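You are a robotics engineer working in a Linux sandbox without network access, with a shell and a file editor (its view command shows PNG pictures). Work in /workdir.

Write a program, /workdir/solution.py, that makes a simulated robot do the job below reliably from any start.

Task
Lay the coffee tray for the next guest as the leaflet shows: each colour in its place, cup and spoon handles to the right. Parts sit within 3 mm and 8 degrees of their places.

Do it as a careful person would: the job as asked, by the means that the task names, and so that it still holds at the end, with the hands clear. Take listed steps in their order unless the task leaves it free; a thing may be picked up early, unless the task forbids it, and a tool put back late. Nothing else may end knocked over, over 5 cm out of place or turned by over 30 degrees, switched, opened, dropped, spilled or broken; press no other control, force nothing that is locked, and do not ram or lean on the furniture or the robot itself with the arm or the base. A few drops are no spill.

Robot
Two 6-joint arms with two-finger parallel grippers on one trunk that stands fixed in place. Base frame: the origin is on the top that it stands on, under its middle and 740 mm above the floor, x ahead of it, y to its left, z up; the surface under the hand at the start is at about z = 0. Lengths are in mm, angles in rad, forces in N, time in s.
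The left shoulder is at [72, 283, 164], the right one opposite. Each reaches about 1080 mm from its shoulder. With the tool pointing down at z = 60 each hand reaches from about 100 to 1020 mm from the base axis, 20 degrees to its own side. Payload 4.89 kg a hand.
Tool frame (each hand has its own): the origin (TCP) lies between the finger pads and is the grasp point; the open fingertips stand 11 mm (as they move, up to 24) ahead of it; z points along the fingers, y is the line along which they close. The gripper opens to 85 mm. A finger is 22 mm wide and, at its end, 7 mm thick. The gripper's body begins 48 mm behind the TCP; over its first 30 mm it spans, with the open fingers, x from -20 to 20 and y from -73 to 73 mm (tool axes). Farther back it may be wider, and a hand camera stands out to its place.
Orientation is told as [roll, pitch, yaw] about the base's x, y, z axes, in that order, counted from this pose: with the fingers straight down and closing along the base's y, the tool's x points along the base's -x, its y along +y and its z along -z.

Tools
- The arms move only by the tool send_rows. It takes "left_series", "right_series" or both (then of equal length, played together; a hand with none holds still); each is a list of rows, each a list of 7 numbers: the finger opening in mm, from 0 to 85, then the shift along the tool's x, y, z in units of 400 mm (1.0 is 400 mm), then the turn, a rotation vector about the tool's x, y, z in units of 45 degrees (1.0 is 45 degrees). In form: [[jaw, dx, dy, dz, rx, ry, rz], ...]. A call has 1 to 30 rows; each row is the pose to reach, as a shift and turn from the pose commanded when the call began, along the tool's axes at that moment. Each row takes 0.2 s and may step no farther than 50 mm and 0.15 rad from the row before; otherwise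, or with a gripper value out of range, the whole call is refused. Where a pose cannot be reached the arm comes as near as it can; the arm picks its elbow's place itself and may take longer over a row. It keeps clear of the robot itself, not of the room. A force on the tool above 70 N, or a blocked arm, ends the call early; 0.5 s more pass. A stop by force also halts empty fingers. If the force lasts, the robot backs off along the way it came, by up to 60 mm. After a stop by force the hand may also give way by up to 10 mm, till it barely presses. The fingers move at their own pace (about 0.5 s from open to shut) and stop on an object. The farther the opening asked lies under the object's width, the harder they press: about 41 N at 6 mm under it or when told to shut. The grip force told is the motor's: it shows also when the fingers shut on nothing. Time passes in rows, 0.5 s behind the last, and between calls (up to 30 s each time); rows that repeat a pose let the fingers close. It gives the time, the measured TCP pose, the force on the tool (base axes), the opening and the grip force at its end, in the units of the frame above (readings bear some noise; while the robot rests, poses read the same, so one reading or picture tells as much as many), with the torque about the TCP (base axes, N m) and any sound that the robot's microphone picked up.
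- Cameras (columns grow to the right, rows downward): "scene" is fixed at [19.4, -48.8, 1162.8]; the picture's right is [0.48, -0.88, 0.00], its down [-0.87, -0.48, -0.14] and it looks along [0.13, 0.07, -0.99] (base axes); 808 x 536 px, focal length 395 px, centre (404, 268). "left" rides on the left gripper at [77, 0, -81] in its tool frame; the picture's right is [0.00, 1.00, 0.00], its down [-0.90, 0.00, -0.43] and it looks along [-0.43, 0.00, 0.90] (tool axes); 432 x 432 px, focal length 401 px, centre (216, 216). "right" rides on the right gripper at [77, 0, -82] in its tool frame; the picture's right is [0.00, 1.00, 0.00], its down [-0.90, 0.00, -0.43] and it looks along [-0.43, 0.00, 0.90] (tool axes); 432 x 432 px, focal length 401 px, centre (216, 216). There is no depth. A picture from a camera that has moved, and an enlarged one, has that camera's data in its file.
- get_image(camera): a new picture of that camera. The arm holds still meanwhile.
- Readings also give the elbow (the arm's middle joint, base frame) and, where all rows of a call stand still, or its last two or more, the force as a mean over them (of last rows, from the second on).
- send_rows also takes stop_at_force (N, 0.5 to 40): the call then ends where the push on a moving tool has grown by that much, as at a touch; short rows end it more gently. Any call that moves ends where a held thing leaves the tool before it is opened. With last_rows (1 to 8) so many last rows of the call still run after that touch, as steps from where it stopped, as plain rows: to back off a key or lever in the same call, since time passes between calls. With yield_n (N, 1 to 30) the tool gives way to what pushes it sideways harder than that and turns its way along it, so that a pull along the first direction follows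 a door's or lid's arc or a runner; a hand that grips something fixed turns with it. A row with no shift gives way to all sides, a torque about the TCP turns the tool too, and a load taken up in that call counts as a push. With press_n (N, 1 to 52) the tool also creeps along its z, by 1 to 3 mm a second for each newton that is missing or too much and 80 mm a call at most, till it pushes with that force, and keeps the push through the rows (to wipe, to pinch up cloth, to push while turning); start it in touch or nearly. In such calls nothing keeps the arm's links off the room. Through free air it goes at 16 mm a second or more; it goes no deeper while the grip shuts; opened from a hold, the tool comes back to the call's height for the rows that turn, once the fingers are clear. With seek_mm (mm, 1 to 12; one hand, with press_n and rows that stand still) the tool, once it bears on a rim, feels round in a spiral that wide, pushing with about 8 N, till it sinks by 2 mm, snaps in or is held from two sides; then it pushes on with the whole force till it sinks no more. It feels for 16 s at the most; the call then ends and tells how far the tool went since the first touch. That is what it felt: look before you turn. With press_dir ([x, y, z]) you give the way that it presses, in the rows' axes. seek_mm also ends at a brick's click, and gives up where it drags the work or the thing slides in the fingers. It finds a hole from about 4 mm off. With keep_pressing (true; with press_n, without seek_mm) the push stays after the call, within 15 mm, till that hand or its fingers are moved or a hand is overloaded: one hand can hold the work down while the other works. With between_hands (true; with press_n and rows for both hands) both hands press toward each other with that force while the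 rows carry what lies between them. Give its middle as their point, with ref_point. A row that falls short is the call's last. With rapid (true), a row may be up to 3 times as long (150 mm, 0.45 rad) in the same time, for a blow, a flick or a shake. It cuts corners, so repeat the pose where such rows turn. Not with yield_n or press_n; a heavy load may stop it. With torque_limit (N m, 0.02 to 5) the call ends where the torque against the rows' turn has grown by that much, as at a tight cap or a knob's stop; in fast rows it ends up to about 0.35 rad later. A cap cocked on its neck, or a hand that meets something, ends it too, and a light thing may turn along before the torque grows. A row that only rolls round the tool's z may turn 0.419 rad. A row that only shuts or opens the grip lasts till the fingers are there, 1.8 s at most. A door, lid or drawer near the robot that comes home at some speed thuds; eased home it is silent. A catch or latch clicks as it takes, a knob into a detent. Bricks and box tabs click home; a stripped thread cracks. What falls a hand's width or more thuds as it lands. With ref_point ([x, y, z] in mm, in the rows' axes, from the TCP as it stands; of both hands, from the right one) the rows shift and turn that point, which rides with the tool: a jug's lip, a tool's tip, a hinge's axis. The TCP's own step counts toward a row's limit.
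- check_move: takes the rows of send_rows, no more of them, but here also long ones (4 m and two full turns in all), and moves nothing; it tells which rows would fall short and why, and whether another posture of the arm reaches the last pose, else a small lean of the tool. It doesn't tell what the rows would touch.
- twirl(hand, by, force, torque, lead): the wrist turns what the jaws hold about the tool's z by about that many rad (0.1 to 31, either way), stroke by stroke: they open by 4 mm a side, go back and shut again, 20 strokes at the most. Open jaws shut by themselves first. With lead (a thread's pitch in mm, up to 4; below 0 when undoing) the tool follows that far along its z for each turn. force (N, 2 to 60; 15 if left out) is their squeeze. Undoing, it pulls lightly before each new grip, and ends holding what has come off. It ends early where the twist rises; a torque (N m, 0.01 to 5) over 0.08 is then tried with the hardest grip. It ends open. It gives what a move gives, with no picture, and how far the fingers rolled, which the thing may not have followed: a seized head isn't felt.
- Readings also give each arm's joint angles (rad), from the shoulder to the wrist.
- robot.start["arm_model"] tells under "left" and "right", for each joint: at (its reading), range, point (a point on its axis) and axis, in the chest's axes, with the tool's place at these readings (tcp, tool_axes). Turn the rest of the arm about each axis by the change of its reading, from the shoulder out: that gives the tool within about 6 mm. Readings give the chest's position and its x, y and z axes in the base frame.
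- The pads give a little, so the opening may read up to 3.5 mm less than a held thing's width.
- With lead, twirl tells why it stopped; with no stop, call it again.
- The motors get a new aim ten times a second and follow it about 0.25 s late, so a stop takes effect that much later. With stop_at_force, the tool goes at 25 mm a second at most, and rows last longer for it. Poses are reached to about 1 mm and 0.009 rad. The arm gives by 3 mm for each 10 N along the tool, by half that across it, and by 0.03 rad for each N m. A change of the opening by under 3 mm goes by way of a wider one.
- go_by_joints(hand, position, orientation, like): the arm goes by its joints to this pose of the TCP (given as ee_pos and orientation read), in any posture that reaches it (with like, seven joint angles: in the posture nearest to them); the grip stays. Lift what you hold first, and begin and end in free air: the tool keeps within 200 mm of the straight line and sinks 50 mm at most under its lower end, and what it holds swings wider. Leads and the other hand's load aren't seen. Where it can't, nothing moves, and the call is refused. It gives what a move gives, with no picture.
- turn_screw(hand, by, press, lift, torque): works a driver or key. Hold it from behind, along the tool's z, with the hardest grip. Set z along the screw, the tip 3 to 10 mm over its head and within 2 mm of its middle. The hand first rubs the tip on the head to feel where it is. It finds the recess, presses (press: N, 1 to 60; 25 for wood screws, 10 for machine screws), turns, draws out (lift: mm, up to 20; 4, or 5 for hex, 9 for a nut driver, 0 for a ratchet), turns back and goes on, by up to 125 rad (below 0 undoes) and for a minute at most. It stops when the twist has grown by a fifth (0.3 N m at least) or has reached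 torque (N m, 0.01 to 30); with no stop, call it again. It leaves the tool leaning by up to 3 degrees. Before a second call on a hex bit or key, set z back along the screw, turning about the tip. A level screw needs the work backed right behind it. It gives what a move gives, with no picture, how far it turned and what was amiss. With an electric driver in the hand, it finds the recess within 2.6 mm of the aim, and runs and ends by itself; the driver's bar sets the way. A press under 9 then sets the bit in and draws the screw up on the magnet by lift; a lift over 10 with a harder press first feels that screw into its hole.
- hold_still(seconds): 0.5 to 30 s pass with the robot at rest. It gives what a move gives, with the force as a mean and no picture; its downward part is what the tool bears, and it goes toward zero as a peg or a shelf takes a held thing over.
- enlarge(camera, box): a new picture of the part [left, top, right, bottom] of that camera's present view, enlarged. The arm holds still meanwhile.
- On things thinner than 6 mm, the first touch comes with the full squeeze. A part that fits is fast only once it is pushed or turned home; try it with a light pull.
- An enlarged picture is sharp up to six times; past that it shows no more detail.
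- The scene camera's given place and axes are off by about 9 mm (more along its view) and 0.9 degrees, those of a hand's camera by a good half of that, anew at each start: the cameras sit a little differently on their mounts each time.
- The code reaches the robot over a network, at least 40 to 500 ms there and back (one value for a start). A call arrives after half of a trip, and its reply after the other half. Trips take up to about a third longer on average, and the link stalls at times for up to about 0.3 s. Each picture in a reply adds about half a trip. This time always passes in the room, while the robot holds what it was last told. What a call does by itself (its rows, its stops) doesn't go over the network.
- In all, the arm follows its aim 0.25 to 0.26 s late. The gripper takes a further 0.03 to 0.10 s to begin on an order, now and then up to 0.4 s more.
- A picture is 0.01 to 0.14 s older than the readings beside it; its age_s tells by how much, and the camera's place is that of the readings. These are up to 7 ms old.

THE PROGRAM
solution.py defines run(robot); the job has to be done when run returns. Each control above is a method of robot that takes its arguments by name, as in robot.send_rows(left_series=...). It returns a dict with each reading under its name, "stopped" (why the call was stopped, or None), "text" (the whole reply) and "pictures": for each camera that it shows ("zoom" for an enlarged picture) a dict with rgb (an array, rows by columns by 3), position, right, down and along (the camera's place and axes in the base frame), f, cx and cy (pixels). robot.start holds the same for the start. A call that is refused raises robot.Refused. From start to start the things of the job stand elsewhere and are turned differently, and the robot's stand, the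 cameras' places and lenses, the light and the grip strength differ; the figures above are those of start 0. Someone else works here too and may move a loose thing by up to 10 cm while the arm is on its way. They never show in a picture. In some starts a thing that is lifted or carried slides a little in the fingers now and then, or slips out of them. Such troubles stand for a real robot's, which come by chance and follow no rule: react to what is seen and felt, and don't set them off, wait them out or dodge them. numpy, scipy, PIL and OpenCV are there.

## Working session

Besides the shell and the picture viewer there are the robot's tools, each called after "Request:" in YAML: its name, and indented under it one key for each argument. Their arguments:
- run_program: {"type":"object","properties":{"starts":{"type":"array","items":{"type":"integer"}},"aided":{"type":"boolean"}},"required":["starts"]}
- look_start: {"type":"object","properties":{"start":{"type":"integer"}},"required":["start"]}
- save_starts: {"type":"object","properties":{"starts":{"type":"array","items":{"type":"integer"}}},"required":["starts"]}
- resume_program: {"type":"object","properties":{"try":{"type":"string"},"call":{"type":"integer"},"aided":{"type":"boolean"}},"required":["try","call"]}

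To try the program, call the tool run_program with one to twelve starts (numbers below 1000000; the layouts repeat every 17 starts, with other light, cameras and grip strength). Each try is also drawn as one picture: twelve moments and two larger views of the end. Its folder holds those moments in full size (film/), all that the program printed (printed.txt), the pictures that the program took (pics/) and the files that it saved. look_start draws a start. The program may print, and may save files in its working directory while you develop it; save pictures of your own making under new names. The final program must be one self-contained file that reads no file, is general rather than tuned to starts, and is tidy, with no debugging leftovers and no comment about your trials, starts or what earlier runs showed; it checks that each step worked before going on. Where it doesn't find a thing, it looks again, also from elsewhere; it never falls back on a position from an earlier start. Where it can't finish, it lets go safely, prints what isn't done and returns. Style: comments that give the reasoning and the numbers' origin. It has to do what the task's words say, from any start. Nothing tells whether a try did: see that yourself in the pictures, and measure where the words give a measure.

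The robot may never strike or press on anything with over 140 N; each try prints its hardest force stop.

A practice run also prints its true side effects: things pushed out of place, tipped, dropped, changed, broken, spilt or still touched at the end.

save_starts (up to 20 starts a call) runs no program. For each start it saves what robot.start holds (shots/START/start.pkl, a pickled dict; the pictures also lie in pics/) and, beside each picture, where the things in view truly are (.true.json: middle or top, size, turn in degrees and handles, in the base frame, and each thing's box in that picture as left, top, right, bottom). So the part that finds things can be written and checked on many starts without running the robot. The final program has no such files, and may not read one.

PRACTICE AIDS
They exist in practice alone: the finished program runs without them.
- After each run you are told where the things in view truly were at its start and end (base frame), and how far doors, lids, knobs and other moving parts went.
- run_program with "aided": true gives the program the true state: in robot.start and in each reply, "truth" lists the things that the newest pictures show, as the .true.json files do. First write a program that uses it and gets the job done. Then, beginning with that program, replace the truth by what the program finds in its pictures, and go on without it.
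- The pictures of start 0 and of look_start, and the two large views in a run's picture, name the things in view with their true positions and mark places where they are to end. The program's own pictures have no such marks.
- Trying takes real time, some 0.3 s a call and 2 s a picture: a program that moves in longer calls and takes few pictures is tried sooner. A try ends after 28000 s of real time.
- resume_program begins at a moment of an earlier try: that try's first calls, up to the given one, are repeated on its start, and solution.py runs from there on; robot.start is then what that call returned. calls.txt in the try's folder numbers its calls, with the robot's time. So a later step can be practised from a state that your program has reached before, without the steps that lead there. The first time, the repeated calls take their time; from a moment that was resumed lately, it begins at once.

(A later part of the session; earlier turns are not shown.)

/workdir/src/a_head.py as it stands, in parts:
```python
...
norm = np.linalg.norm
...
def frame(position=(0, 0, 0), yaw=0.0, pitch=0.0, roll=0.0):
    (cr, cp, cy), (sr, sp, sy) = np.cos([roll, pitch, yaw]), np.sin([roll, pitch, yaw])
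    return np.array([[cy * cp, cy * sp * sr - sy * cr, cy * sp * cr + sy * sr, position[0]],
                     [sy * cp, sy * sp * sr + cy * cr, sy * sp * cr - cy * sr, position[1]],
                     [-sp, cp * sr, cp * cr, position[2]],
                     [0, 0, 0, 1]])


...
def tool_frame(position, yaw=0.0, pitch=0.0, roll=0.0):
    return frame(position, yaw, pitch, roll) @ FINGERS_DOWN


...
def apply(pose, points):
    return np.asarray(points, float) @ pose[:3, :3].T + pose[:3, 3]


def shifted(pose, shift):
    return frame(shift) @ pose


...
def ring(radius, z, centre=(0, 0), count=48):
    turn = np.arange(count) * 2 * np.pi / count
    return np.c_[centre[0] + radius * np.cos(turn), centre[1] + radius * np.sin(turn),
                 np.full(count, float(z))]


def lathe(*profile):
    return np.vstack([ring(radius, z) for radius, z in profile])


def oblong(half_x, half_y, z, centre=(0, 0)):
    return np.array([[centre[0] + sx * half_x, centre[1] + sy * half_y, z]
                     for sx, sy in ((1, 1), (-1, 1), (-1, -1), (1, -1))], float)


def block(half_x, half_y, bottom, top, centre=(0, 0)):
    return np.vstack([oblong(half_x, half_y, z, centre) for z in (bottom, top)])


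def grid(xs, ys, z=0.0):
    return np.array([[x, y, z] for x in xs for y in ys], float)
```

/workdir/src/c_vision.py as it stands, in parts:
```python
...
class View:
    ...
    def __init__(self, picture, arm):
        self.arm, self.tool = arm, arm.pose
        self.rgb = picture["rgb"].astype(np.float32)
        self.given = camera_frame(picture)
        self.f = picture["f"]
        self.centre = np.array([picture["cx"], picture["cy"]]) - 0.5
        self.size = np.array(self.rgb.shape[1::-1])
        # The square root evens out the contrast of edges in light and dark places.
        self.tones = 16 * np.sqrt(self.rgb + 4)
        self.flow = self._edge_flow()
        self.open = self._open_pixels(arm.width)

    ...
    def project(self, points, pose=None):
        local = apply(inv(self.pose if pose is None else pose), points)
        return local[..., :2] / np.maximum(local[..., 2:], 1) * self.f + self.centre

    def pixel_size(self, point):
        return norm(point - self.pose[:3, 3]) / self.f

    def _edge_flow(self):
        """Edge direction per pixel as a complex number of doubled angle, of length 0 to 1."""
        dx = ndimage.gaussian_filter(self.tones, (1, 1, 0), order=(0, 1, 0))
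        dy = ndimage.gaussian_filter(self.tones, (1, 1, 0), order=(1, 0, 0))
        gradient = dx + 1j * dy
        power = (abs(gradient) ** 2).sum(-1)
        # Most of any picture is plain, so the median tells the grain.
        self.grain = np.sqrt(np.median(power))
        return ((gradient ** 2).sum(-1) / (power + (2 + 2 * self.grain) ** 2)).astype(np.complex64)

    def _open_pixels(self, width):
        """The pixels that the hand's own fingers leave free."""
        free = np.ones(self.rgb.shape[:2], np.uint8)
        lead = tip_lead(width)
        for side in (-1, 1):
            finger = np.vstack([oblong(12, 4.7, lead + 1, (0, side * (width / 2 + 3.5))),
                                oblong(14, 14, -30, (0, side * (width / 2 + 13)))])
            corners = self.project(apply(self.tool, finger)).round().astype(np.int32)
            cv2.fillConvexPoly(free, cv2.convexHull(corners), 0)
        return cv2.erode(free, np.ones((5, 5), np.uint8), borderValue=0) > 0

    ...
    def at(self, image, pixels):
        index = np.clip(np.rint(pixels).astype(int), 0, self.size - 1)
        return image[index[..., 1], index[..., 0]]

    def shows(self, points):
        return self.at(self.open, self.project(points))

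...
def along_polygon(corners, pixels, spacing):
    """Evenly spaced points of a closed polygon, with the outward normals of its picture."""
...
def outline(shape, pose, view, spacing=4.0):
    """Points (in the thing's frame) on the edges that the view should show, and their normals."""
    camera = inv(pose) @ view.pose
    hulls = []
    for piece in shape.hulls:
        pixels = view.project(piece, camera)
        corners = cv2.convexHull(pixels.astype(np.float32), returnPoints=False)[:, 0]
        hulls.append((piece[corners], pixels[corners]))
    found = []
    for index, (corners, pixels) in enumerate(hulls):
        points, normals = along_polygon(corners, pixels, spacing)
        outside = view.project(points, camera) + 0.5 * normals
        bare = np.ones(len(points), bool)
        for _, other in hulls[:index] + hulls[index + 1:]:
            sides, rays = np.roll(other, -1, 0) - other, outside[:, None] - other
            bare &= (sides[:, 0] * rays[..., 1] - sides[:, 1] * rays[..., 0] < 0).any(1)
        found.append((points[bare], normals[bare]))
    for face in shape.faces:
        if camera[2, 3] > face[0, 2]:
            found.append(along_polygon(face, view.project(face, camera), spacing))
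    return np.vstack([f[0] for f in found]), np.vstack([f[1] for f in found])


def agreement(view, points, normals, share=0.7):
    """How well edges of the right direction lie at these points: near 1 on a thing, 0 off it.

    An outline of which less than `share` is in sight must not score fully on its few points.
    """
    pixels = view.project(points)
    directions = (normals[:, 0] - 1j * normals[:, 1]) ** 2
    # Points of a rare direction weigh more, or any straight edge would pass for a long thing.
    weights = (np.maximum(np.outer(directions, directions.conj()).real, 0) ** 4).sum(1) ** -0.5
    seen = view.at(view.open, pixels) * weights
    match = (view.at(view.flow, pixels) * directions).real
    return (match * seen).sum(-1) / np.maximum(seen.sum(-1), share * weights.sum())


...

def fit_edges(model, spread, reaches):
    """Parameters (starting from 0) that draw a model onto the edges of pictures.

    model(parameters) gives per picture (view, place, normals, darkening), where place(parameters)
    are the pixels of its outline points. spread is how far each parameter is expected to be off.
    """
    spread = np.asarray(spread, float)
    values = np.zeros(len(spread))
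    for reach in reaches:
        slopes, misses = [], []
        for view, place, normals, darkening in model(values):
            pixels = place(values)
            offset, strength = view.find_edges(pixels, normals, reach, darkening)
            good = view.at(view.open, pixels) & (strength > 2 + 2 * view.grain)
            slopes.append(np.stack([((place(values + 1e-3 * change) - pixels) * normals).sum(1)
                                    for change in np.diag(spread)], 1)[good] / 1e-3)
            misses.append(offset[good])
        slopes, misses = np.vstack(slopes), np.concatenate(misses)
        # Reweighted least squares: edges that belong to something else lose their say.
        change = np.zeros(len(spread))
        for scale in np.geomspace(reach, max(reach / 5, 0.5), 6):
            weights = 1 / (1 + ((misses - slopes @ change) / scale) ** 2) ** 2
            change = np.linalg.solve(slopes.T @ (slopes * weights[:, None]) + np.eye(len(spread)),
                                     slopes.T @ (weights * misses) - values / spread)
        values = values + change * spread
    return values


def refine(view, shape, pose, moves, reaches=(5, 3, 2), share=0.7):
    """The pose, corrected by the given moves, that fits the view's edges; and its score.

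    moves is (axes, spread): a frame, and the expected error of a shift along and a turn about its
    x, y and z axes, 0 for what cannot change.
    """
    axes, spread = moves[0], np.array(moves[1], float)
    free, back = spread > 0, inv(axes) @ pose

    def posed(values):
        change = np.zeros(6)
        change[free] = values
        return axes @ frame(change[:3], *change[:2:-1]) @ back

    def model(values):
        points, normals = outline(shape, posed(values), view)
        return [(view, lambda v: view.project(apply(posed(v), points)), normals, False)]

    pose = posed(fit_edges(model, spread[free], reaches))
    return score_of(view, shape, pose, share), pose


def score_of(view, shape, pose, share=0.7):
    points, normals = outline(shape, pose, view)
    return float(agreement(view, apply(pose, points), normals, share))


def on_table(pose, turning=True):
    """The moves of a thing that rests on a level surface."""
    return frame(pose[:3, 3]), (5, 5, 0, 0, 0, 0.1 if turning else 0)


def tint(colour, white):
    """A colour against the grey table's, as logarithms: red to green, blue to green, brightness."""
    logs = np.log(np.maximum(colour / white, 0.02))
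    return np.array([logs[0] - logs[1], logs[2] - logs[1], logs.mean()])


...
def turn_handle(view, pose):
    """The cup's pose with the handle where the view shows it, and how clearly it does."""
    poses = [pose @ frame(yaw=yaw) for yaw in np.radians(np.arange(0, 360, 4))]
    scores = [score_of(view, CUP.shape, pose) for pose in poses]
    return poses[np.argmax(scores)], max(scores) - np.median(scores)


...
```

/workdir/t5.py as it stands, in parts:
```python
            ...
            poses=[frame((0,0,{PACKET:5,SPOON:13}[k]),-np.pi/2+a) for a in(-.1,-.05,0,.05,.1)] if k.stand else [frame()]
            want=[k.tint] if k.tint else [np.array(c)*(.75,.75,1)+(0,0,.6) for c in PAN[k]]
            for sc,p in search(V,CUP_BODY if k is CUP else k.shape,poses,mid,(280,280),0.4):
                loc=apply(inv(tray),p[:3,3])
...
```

View /workdir/v/cs.png

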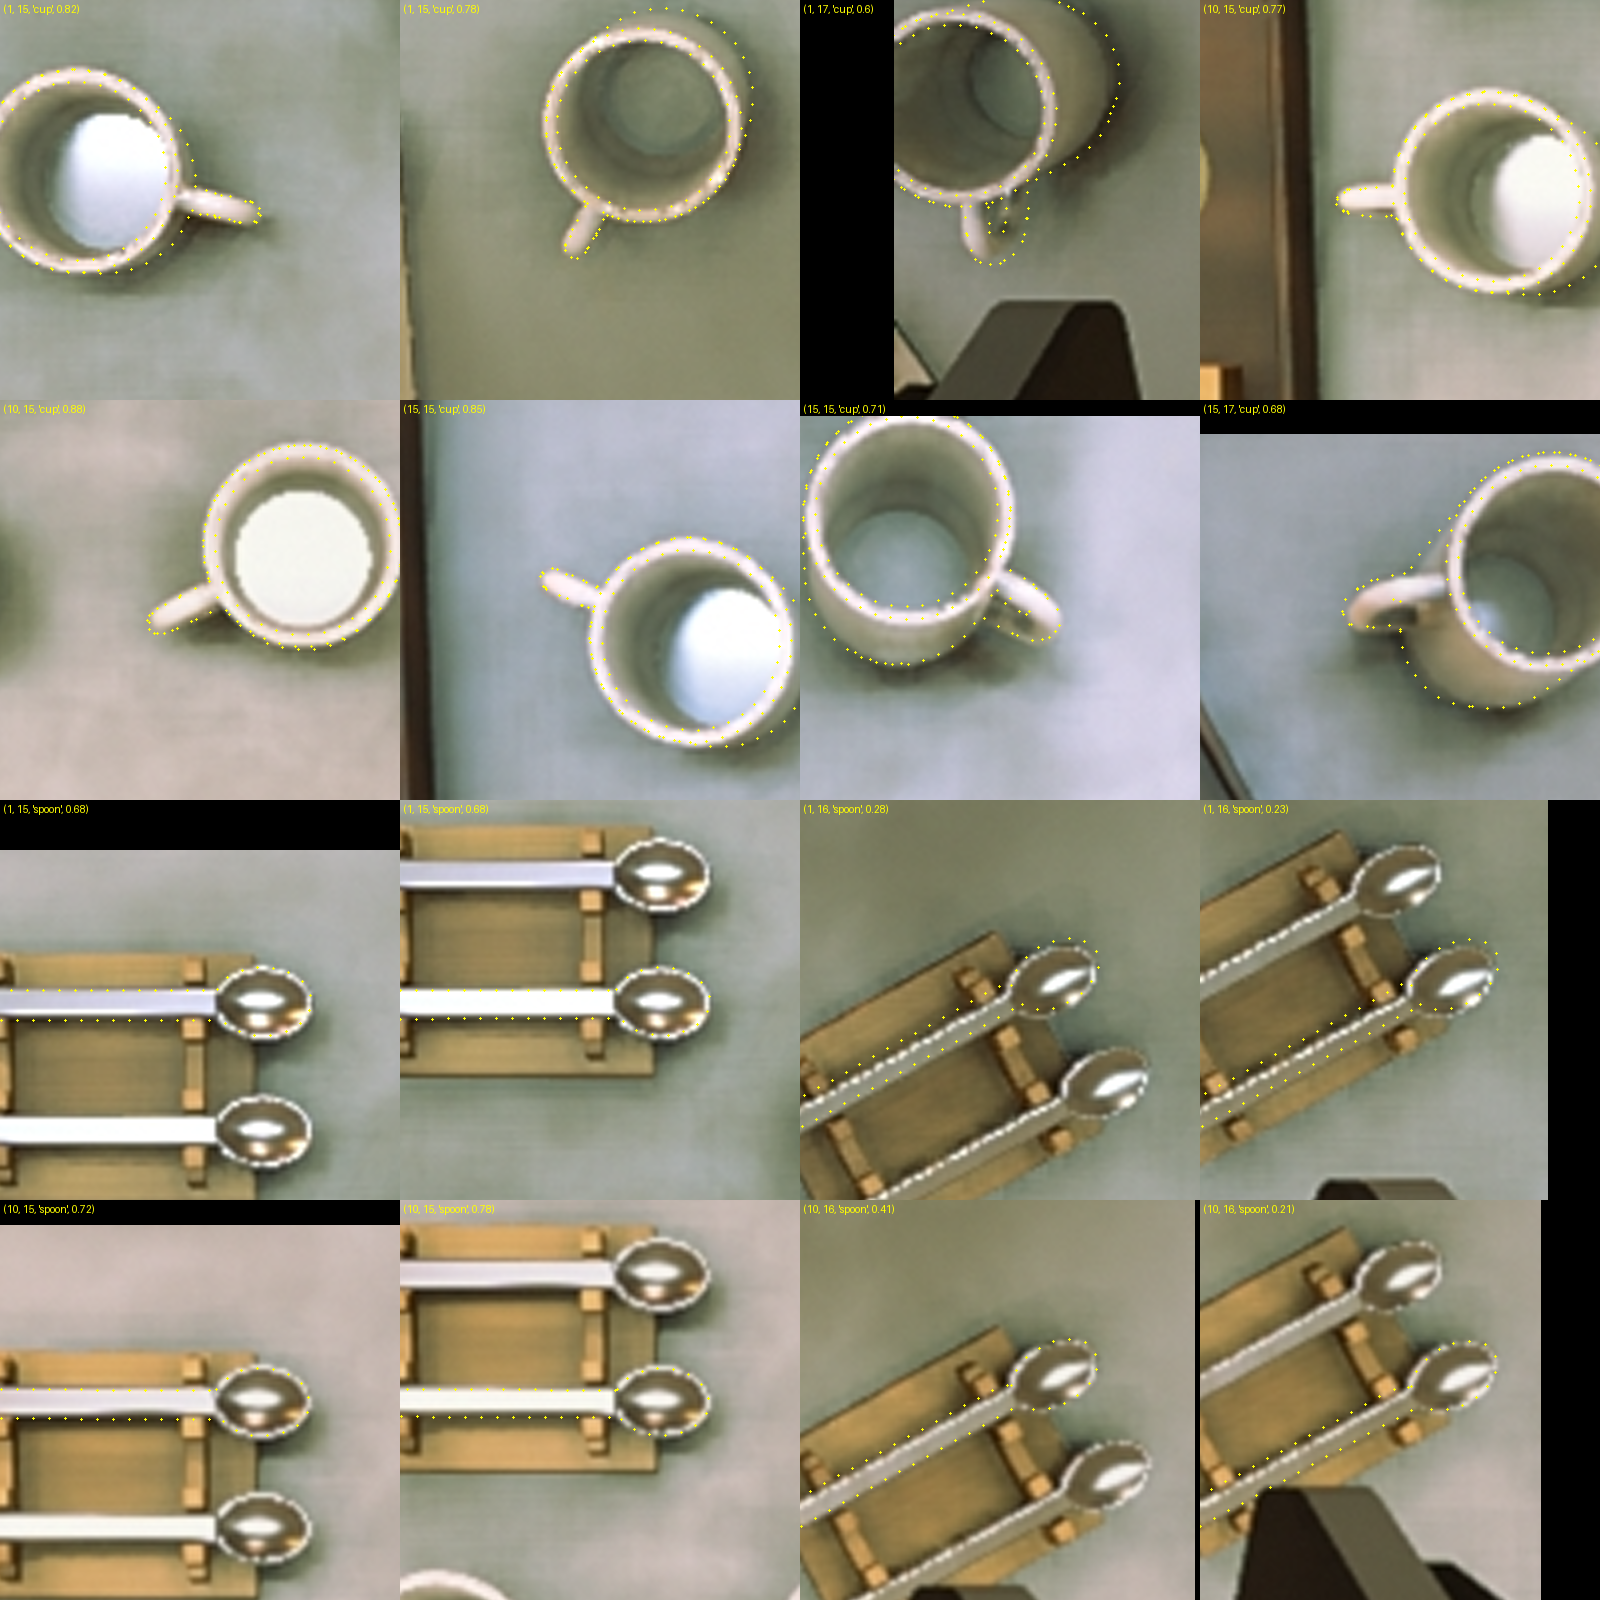

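```bash
cd /workdir && cat > src/b_things.py <<'E'
# ------------------------------------------------------------------- the things and their sizes
# Sizes were triangulated from calibrated close-ups of the things themselves.

@dataclass(eq=False)
class Shape:
    """What a camera sees of a thing, in its own frame (origin under its middle, z up)."""
    hulls: list                                 # convex pieces; their union gives the silhouette
    faces: list = field(default_factory=list)   # outlines on its upper side
    holes: list = field(default_factory=list)   # the same, with the thing outside them
    pale: bool = False      # it shows by its lit faces alone, which are paler than all around


# The tray's frame: origin on the table under its middle, x away from the guest, y to the left.
TRAY_HALF = (115.0, 185.0)
TRAY_TOP, SEAT_FLOOR, TRAY_RIM, HOLDER_TOP, RAIL_TOP, PEG_TOP = 18.0, 9.5, 25.0, 36.5, 26.0, 32.0
SLOTS = [(82.0, y) for y in (127.0, 55.0, -17.0)]
SLOT_HALF, HOLDER_HALF = (5.3, 29.2), (13.0, 111.0)
CAPSULE_SEATS = [(12.0, y) for y in (139.0, 87.0, 35.0, -17.0)]
MILK_SEATS = [(-3.0, -86.0), (-3.0, -141.0)]
POT_SEAT = (66.0, -126.0)
CUP_SEATS = [(-62.0, 129.0), (-62.0, 34.0)]
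SPOON_LANES = [(-52.0, -108.4), (-85.0, -108.4)]
RAILS, RAIL_HALF = [(-68.5, -90.0), (-68.5, -147.0)], (30.5, 2.5)
RECESSES = ([(seat, 19.1) for seat in CAPSULE_SEATS] + [(seat, 15.3) for seat in MILK_SEATS]
            + [(seat, 24.8) for seat in CUP_SEATS] + [(POT_SEAT, 25.7)])
TRAY = Shape([], [ring(radius, (TRAY_TOP + SEAT_FLOOR) / 2, seat) for seat, radius in RECESSES]
             + [oblong(*SLOT_HALF, HOLDER_TOP, slot) for slot in SLOTS]
             + [oblong(*RAIL_HALF, RAIL_TOP, rail) for rail in RAILS]
             + [oblong(*HOLDER_HALF, HOLDER_TOP, SLOTS[1]), oblong(*TRAY_HALF, TRAY_RIM)])
TRAY_BLOCKS = ([block(*TRAY_HALF, 0, TRAY_TOP), block(*HOLDER_HALF, 0, HOLDER_TOP, SLOTS[1])]
               + [block(*RAIL_HALF, 0, PEG_TOP, rail) for rail in RAILS]
               + [block(2, TRAY_HALF[1], 0, TRAY_RIM, (s * (TRAY_HALF[0] - 2), 0)) for s in (-1, 1)]
               + [block(TRAY_HALF[0], 2, 0, TRAY_RIM, (0, s * (TRAY_HALF[1] - 2))) for s in (-1, 1)])

# The leaflet's frame: origin under the middle of its lower edge, axes as the tray's. It is an A3
# sheet that leans back on a stand, and its panel shows the tray at a scale of 0.3.
SHEET_HALF, SHEET_TOP, SHEET_LEAN, STAND_DEPTH = 210.0, 265.0, np.radians(60), 193.0
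PANEL = frame(pitch=-SHEET_LEAN) @ frame((49.0, -100.5, 0)) @ np.diag([0.3, 0.3, 0.3, 1])
LEAFLET = Shape([], [apply(PANEL, outline) for outline in
                     [oblong(*TRAY_HALF, 0), oblong(*HOLDER_HALF, 0, SLOTS[1]),
                      ring(25.5, 0, POT_SEAT)] + [ring(18.5, 0, seat) for seat in MILK_SEATS]
                     + [ring(23.5, 0, seat) for seat in CUP_SEATS]])

# The job's stretch of table in the tray's frame. The wall is at its back, and other people's
# things stand beyond its ends.
AREA_X, AREA_Y = (-340.0, 385.0), (-540.0, 500.0)


def tip_lead(opening):
    """How far the fingertips stand ahead of the TCP: 10.7 mm open, 24.6 mm shut, on a 57 mm link."""
    return 10.7 + 0.985 * (np.sqrt(57.15 ** 2 - (opening / 2 - 4.9) ** 2) - 43.04)


@dataclass(eq=False)
class Grip:
    pose: np.ndarray    # of the tool, in the part's frame
    width: float
    cost: float


def grips(width, lowest, depth, yaws=(0,), x=0.0, cost=0.0):
    """Grips with the tool upright, or leaning about the line along which it closes.

    The lower corner of the 22 mm wide fingertips stays at the height `lowest`, and the part's
    axis crosses the pads `depth` behind their tips.
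    """
    found = []
    for yaw, lean, side in itertools.product(yaws, np.radians([0, 15, 30, 45, 60, 70]), (1, -1)):
        if lean or side > 0:
            height = lowest + depth * np.cos(lean) + 11 * np.sin(lean)
            crossing = tool_frame((x, 0, height), yaw, side * lean)
            found.append(Grip(crossing @ frame((0, 0, depth - tip_lead(width))), width,
                              cost + 12 * lean))
    return found


@dataclass(eq=False)
class Kind:
    """One kind of part. A handle, or a packet's width, lies along its x axis."""
    name: str
    shape: Shape
    patch: np.ndarray       # points that show its colour from above
    tint: tuple             # that colour, see tint(); None where the leaflet has to tell
    grips: list             # all keep the fingertips 2.5 mm or more over the tray
    floor: float            # height of its underside when laid
    brim: float             # height of the edge that it passes on its way in
    round: bool = True
    stand: list = field(default_factory=list)   # blocks of the stand on which it waits

    def __post_init__(self):
        self.points = np.vstack([hull[::max(1, len(hull) // 16)] for hull in self.shape.hulls])
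        self.middle = (self.points.min(0) + self.points.max(0)) / 2


BOTH_WAYS = np.array([0, np.pi])
TEAL = (-0.75, -0.1, -0.45)
SPOON_BOWL = ring(1, 0) * (14.0, 9.6, 0) + (-38.8, 0, 5.0)

PACKET = Kind("tea packet", Shape([block(28, 4.5, 0, 65.7)], [oblong(28, 4.5, 65.7)]),
              grid(np.arange(-24, 25, 4), (-2, 0, 2), 64), None, grips(9, 42, 14, BOTH_WAYS),
              SEAT_FLOOR, HOLDER_TOP, round=False, stand=[block(38, 24, -5, 14)])
CAPSULE = Kind("capsule", Shape([lathe((18.5, 0), (18.5, 1.2)),
                                 lathe((15.3, 1.2), (12.3, 25), (10.2, 28.6))]),
               lathe((11, 8), (10, 18), (6, 27)), None, grips(28, 11, 8), SEAT_FLOOR, TRAY_TOP)
MILK = Kind("milk pot", Shape([lathe((13, 0), (15.8, 27.3)), lathe((18.8, 27.3), (18.8, 28.6))],
                              [ring(18.8, 28.6)]),
            lathe((11, 28.6), (15, 28.6)), (-0.24, 0.35, 0.3), grips(37.6, 14, 14),
            SEAT_FLOOR, TRAY_TOP)
POT = Kind("sugar pot", Shape([lathe((25, 0), (25, 43.6))], [ring(25, 43.6)], [ring(22.2, 43.6)]),
           ring(23.6, 43.6), TEAL, grips(50, 16, 14), SEAT_FLOOR, TRAY_TOP)
LID = Kind("lid", Shape([lathe((21, 0), (21, 6)), lathe((25.4, 6), (25.4, 8.8)),
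                         lathe((7, 8.8), (8.5, 24), (5.8, 26.7))]),
           lathe((11, 8.8), (16, 8.8), (21, 8.8)), TEAL, grips(17, 11.5, 11),
           SEAT_FLOOR + 43.6 - 6, SEAT_FLOOR + 43.6)
CUP = Kind("cup", Shape([lathe((23.5, 0), (27.4, 13), (27.4, 55.7)),
                         block(11.2, 3.2, 19.3, 50.7, (38.2, 0))],
                        [ring(27.4, 55.7), oblong(9.5, 3.1, 47.5, (37.5, 0))], [ring(24.2, 55.7)],
                        pale=True),
           ring(25.8, 55.7), (0.06, 0.02, 0.3),
           [grip for askew in (0, 0.35, -0.35, 0.7, -0.7)
            for grip in grips(54.8, 28, 13, BOTH_WAYS + askew, cost=8 * abs(askew))],
           SEAT_FLOOR, TRAY_TOP, round=False)
SPOON = Kind("spoon", Shape([block(38.8, 3.4, 0, 4.0, (13.7, 0)), SPOON_BOWL],
                            [oblong(38.8, 3.3, 4.0, (13.7, 0)), SPOON_BOWL], pale=True),
             grid(np.arange(-20, 50, 2), (0,), 4), (0.02, 0.07, 0.2),
             grips(7, -3.5, 5, BOTH_WAYS, x=8), RAIL_TOP, PEG_TOP, round=False,
             stand=[block(45, 18, -13, -8, (10, 0))]
             + [block(3, 18, -13, 6, (x, 0)) for x in (-18, 39)])

# The leaflet's steps in their order.
STEPS = [(PACKET, SLOTS), (CAPSULE, CAPSULE_SEATS), (MILK, MILK_SEATS), (POT, [POT_SEAT]),
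         (LID, [POT_SEAT]), (CUP, CUP_SEATS), (SPOON, SPOON_LANES)]
HANDLE_RIGHT = -np.pi / 2


E
python3 - <<'E'
p='src/c_vision.py';s=open(p).read()
def rep(a,b):
    global s
    assert a in s,a
    s=s.replace(a,b)
rep('''        self.flow = self._edge_flow()
''','''        self._measure_edges()
''')
i=s.index('    def _edge_flow');j=s.index('    def _open_pixels')
s=s[:i]+'''    def _measure_edges(self):
        """Per pixel, as complex numbers of length 0 to 1: the way in which it gets darker, and,
        with the angle doubled, the way in which any colour changes."""
        dx = ndimage.gaussian_filter(self.tones, (1, 1, 0), order=(0, 1, 0))
        dy = ndimage.gaussian_filter(self.tones, (1, 1, 0), order=(1, 0, 0))
        gradient = dx + 1j * dy
        power = (abs(gradient) ** 2).sum(-1)
        # Most of any picture is plain, so the median tells the grain.
        self.grain = np.sqrt(np.median(power))
        power += (2 + 2 * self.grain) ** 2
        self.darkening = (-gradient.sum(-1) / np.sqrt(3 * power)).astype(np.complex64)
        self.flow = ((gradient ** 2).sum(-1) / power).astype(np.complex64)

'''+s[j:]
rep('''    hulls = []
    for piece in shape.hulls:''','''    hulls = []
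    for piece in () if shape.pale else shape.hulls:''')
rep('''    for face in shape.faces:
        if camera[2, 3] > face[0, 2]:
            found.append(along_polygon(face, view.project(face, camera), spacing))
''','''    for faces, outward in ((shape.faces, 1), (shape.holes, -1)):
        for face in faces:
            if shape.pale or camera[2, 3] > face[0, 2]:
                points, normals = along_polygon(face, view.project(face, camera), spacing)
                found.append((points, outward * normals))
''')
i=s.index('def agreement');j=s.index('def fit_edges')
s=s[:i]+'''def scores_of(view, shape, pose, shifts, spacing=4.0, share=0.7):
    """How well the picture's edges follow the outline at each shift: near 1 on it, 0 off it.

    An outline of which less than `share` is in sight must not score fully on its few points.
    """
    points, normals = outline(shape, pose, view, spacing)
    pixels = view.project(apply(pose, points) + shifts[:, None])
    ways = normals[:, 0] - 1j * normals[:, 1]
    if shape.pale:
        match = (view.at(view.darkening, pixels) * ways).real
        match *= abs(match)
    else:
        match = (view.at(view.flow, pixels) * ways ** 2).real
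    # Points of a rare direction weigh more, or any straight edge would pass for a long thing.
    weights = ((normals @ normals.T) ** 16).sum(1) ** -0.5
    seen = view.at(view.open, pixels) * weights
    return (match * seen).sum(-1) / np.maximum(seen.sum(-1), share * weights.sum())


def score_of(view, shape, pose, share=0.7):
    return float(scores_of(view, shape, pose, np.zeros((1, 3)), share=share)[0])


def search(view, shape, poses, middle, half, least):
    """Slide the poses over the table within `half` of `middle`; good fits as (score, pose).

    An outline changes with the line of sight, so it is drawn anew for each tile.
    """
    reach = np.vstack(shape.hulls + shape.faces)
    spacing = max(4.0, np.ptp(reach, axis=0).max() / view.pixel_size(middle) / 12)
    step = 1.5 * view.pixel_size(middle)
    tiles = np.ceil(np.array(half) / (40 * step)).astype(int)
    tile = np.array(half) / tiles
    shifts = grid(*(np.arange(-h, h, step) for h in tile))
    hits = []
    for centre in middle + grid(*(h * (2 * np.arange(n) + 1 - n) for h, n in zip(tile, tiles))):
        centre[2] = 0
        inside = shifts[view.shows(centre + shifts + apply(poses[0], reach.mean(0)) * (0, 0, 1))]
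        for pose in poses if len(inside) else ():
            pose = shifted(pose, centre)
            # A sparse outline weeds out most places before the whole one is tried.
            rough = scores_of(view, shape, pose, inside, 3 * spacing)
            likely = inside[np.argsort(-rough)[:min(150, (rough > 0.6 * least).sum())]]
            hits += [(score, shifted(pose, shift)) for score, shift
                     in zip(scores_of(view, shape, pose, likely, spacing), likely) if score > least]
    best = []
    for score, pose in sorted(hits, key=lambda hit: -hit[0]):
        if all(norm(pose[:2, 3] - other[:2, 3]) > 12 for _, other in best):
            best.append((score, pose))
    return best


'''+s[j:]
rep("normals, False)]","normals, shape.pale)]")
i=s.index('def score_of',s.index('def refine'));j=s.index('def on_table')
s=s[:i]+s[j:]
rep('''    scores = [score_of(view, CUP.shape, pose) for pose in poses]
    return poses[np.argmax(scores)], max(scores) - np.median(scores)''','''    handle = Shape([], CUP.shape.faces[1:], pale=True)
    scores = [score_of(view, handle, pose) for pose in poses]
    return poses[np.argmax(scores)], max(scores)''')
rep("np.arange(0, 360, 4)","np.arange(0, 360, 3)")
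open(p,'w').write(s)
s=open('t5.py').read()
s=s.replace("CUP_BODY if k is CUP else k.shape","Shape(CUP.shape.hulls,CUP.shape.faces[:1],CUP.shape.holes,True) if k is CUP else k.shape").replace("(.75,.75,1)+(0,0,.6)","(1,1,1)+(0,0,.65)")
open('t5.py','w').write(s)
E
cat src/a_head.py src/b_things.py src/c_vision.py src/d_arm.py > core.py
python3 t5.py > t5.out; grep OK t5.out | sort | cut -c4- | awk '{printf "%s%s",$0,(NR%2?"   |   ":"\n")}'; echo; grep -c ' x ' t5.out; grep ' x ' t5.out | sort -k2,2 -k3,3r -k4,4r | awk '{c[$2]++; if(c[$2]<5)print}'; grep -- --- t5.out | head -5
```

```text
capsule 0.77 lk0.62 [ 0.47  0.94 -0.12] d0.8    |   capsule 0.81 lk0.64 [ 0.44  0.94 -0.27] d1.3 
capsule 0.82 lk0.77 [ 0.55  1.01 -0.32] d1.0    |   capsule 0.83 lk0.86 [ 0.78 -1.23 -0.43] d1.1 
capsule 0.90 lk0.84 [-0.73  0.65 -0.24] d0.9    |   capsule 0.90 lk0.95 [ 0.73 -1.03 -0.48] d1.4 
capsule 0.91 lk0.62 [ 0.56 -1.12 -0.56] d1.0    |   capsule 0.91 lk0.78 [ 0.68 -0.82 -0.35] d0.5 
capsule 0.92 lk0.58 [ 0.58 -1.17 -0.57] d0.7    |   capsule 0.93 lk0.61 [-0.87  0.74 -0.23] d1.1 
capsule 0.94 lk0.85 [-0.73  0.67 -0.45] d0.9    |   capsule 0.95 lk0.64 [ 0.69  1.18 -0.24] d1.7 
capsule 0.95 lk0.78 [ 0.6   1.06 -0.35] d1.0    |   capsule 0.95 lk0.88 [-0.72  0.65 -0.48] d1.0 
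capsule 0.95 lk0.89 [ 0.1  -0.04 -1.24] d0.9    |   capsule 0.95 lk0.89 [-0.73  0.64 -0.47] d0.8 
capsule 0.96 lk0.52 [ 0.06  0.09 -1.21] d0.3    |   capsule 0.97 lk0.71 [-0.83  0.72 -0.4 ] d1.1 
capsule 0.98 lk0.72 [ 0.06  0.   -1.21] d0.8    |   cup 0.79 lk0.92 [-0.    0.03  0.29] d0.9 h0.80 a-0
cup 0.79 lk0.96 [0.09 0.05 0.34] d0.4 h0.69 a-1   |   cup 0.83 lk0.96 [ 0.07 -0.02  0.3 ] d0.7 h0.57 a-0
cup 0.89 lk0.93 [-0.    0.03  0.28] d0.2 h0.62 a0   |   cup 0.89 lk0.97 [0.09 0.04 0.3 ] d1.3 h0.41 a-2
cup 0.90 lk0.90 [0.12 0.02 0.44] d1.6 h0.58 a0   |   cup 0.90 lk0.94 [ 0.07 -0.03  0.28] d1.9 h0.48 a0
cup 0.91 lk0.96 [0.11 0.01 0.29] d0.6 h0.61 a-0   |   lid 0.81 lk0.94 [-0.84 -0.07 -0.51] d1.7 
lid 0.86 lk0.70 [-0.84  0.05 -0.27] d0.7    |   lid 0.89 lk0.72 [-0.96 -0.19 -0.66] d0.8 
milk pot 0.74 lk0.91 [-0.25  0.42  0.44] d0.7    |   milk pot 0.77 lk0.89 [-0.21  0.3   0.09] d1.4 
milk pot 0.85 lk0.98 [-0.24  0.38  0.26] d0.9    |   milk pot 0.90 lk0.98 [-0.24  0.39  0.35] d0.6 
milk pot 0.91 lk0.96 [-0.26  0.41  0.31] d0.6    |   milk pot 0.93 lk0.76 [-0.24  0.18  0.35] d1.7 
milk pot 0.93 lk0.92 [-0.24  0.26  0.3 ] d1.3    |   milk pot 0.96 lk0.98 [-0.22  0.33  0.22] d0.5 
milk pot 0.96 lk0.98 [-0.22  0.37  0.37] d0.6    |   milk pot 0.96 lk0.99 [-0.24  0.37  0.24] d0.8 
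milk pot 0.97 lk1.00 [-0.24  0.35  0.33] d0.5    |   spoon 0.39 lk0.85 [-0.05  0.03  0.33] d0.9  a0
spoon 0.42 lk0.77 [ 0.06 -0.02 -0.01] d2.3  a-0   |   spoon 0.44 lk0.96 [-0.02  0.08  0.26] d1.4  a0
spoon 0.49 lk0.95 [0.06 0.07 0.1 ] d1.6  a-0   |   spoon 0.52 lk0.98 [0.02 0.09 0.11] d3.9  a0
spoon 0.55 lk0.84 [0.02 0.16 0.29] d1.0  a-0   |   spoon 0.61 lk0.59 [ 0.11 -0.05  0.02] d3.5  a0
spoon 0.67 lk0.78 [-0.09  0.06  0.18] d0.8  a-0   |   spoon 0.70 lk0.86 [0.   0.08 0.47] d0.6  a-0
sugar pot 0.73 lk0.86 [-0.57 -0.11 -0.47] d1.1    |   sugar pot 0.77 lk0.97 [-0.68 -0.1  -0.5 ] d1.6 
sugar pot 0.80 lk0.43 [-0.41  0.04 -0.14] d1.0    |   sugar pot 0.81 lk0.82 [-0.55 -0.06 -0.39] d0.9 
tea packet 0.39 lk0.72 [-0.78 -0.65 -0.44] d3.5  a7   |   tea packet 0.67 lk0.88 [ 1.29 -0.11 -0.72] d0.4  a-2
tea packet 0.70 lk0.61 [ 0.07 -1.36 -0.29] d3.7  a-0   |   tea packet 0.71 lk0.51 [ 0.03 -1.22 -0.24] d0.2  a-0
tea packet 0.72 lk0.70 [ 0.13 -1.26 -0.07] d0.8  a-0   |   tea packet 0.72 lk0.77 [ 1.26 -0.06 -0.52] d0.3  a0
tea packet 0.73 lk0.84 [-0.75 -0.7  -0.61] d0.6  a-0   |   tea packet 0.74 lk0.90 [-0.78 -0.75 -0.63] d1.0  a0
tea packet 0.77 lk0.78 [ 0.31 -1.27 -0.17] d1.3  a-0   |   tea packet 0.78 lk0.75 [ 1.11 -0.11 -0.59] d0.4  a0
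tea packet 0.78 lk0.80 [ 1.2  -0.08 -0.73] d1.7  a-0   |   tea packet 0.79 lk0.74 [-0.73 -0.62 -0.56] d0.9  a-0
tea packet 0.79 lk0.77 [ 0.24 -1.26 -0.2 ] d1.4  a1   |   tea packet 0.79 lk0.78 [-0.73 -0.65 -0.53] d0.4  a-0
tea packet 0.81 lk0.81 [-0.75 -0.67 -0.58] d0.7  a-0   |   tea packet 0.83 lk0.71 [ 1.25 -0.   -0.64] d1.6  a1

20
   x capsule 0.86 lk0.21 (milk pot) [283. 287.] 
   x capsule 0.77 lk0.26 (milk pot) [ 90. 287.] 
   x capsule 0.53 lk0.61 () [417. 238.] 
   x capsule 0.53 lk0.30 () [305. 208.] 
   x lid 0.60 lk0.67 (sugar pot) [31. 76.] 
   x lid 0.54 lk0.34 (sugar pot) [282.  56.] 
   x lid 0.54 lk0.22 (sugar pot) [202. 245.] 
   x lid 0.53 lk0.20 (sugar pot) [251. 109.] 
   x milk pot 0.90 lk0.36 (cup) [218. 144.] 
   x milk pot 0.77 lk0.25 (cup) [146. 144.] 
   x milk pot 0.69 lk0.34 (cup) [131. 148.] 
   x milk pot 0.67 lk0.39 (cup) [153. 157.] 
   x spoon 0.51 lk0.51 () [ 82. 354.] 
   x sugar pot 0.73 lk0.55 (lid) [220. 325.] 
   x sugar pot 0.68 lk0.55 (lid) [312. 154.] 
   x sugar pot 0.67 lk0.52 (lid) [202. 159.] 
   x sugar pot 0.52 lk0.22 (sugar pot) [266.  61.] 
   x tea packet 0.56 lk0.89 (tea packet) [ 51. 153.] 
   x tea packet 0.54 lk0.75 (tea packet) [131. 335.] 
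--- 1 15 t 3.2
--- 1 16 t 3.4
--- 1 17 t 3.0
--- 1 18 t 3.6
--- 1 19 t 3.1
```

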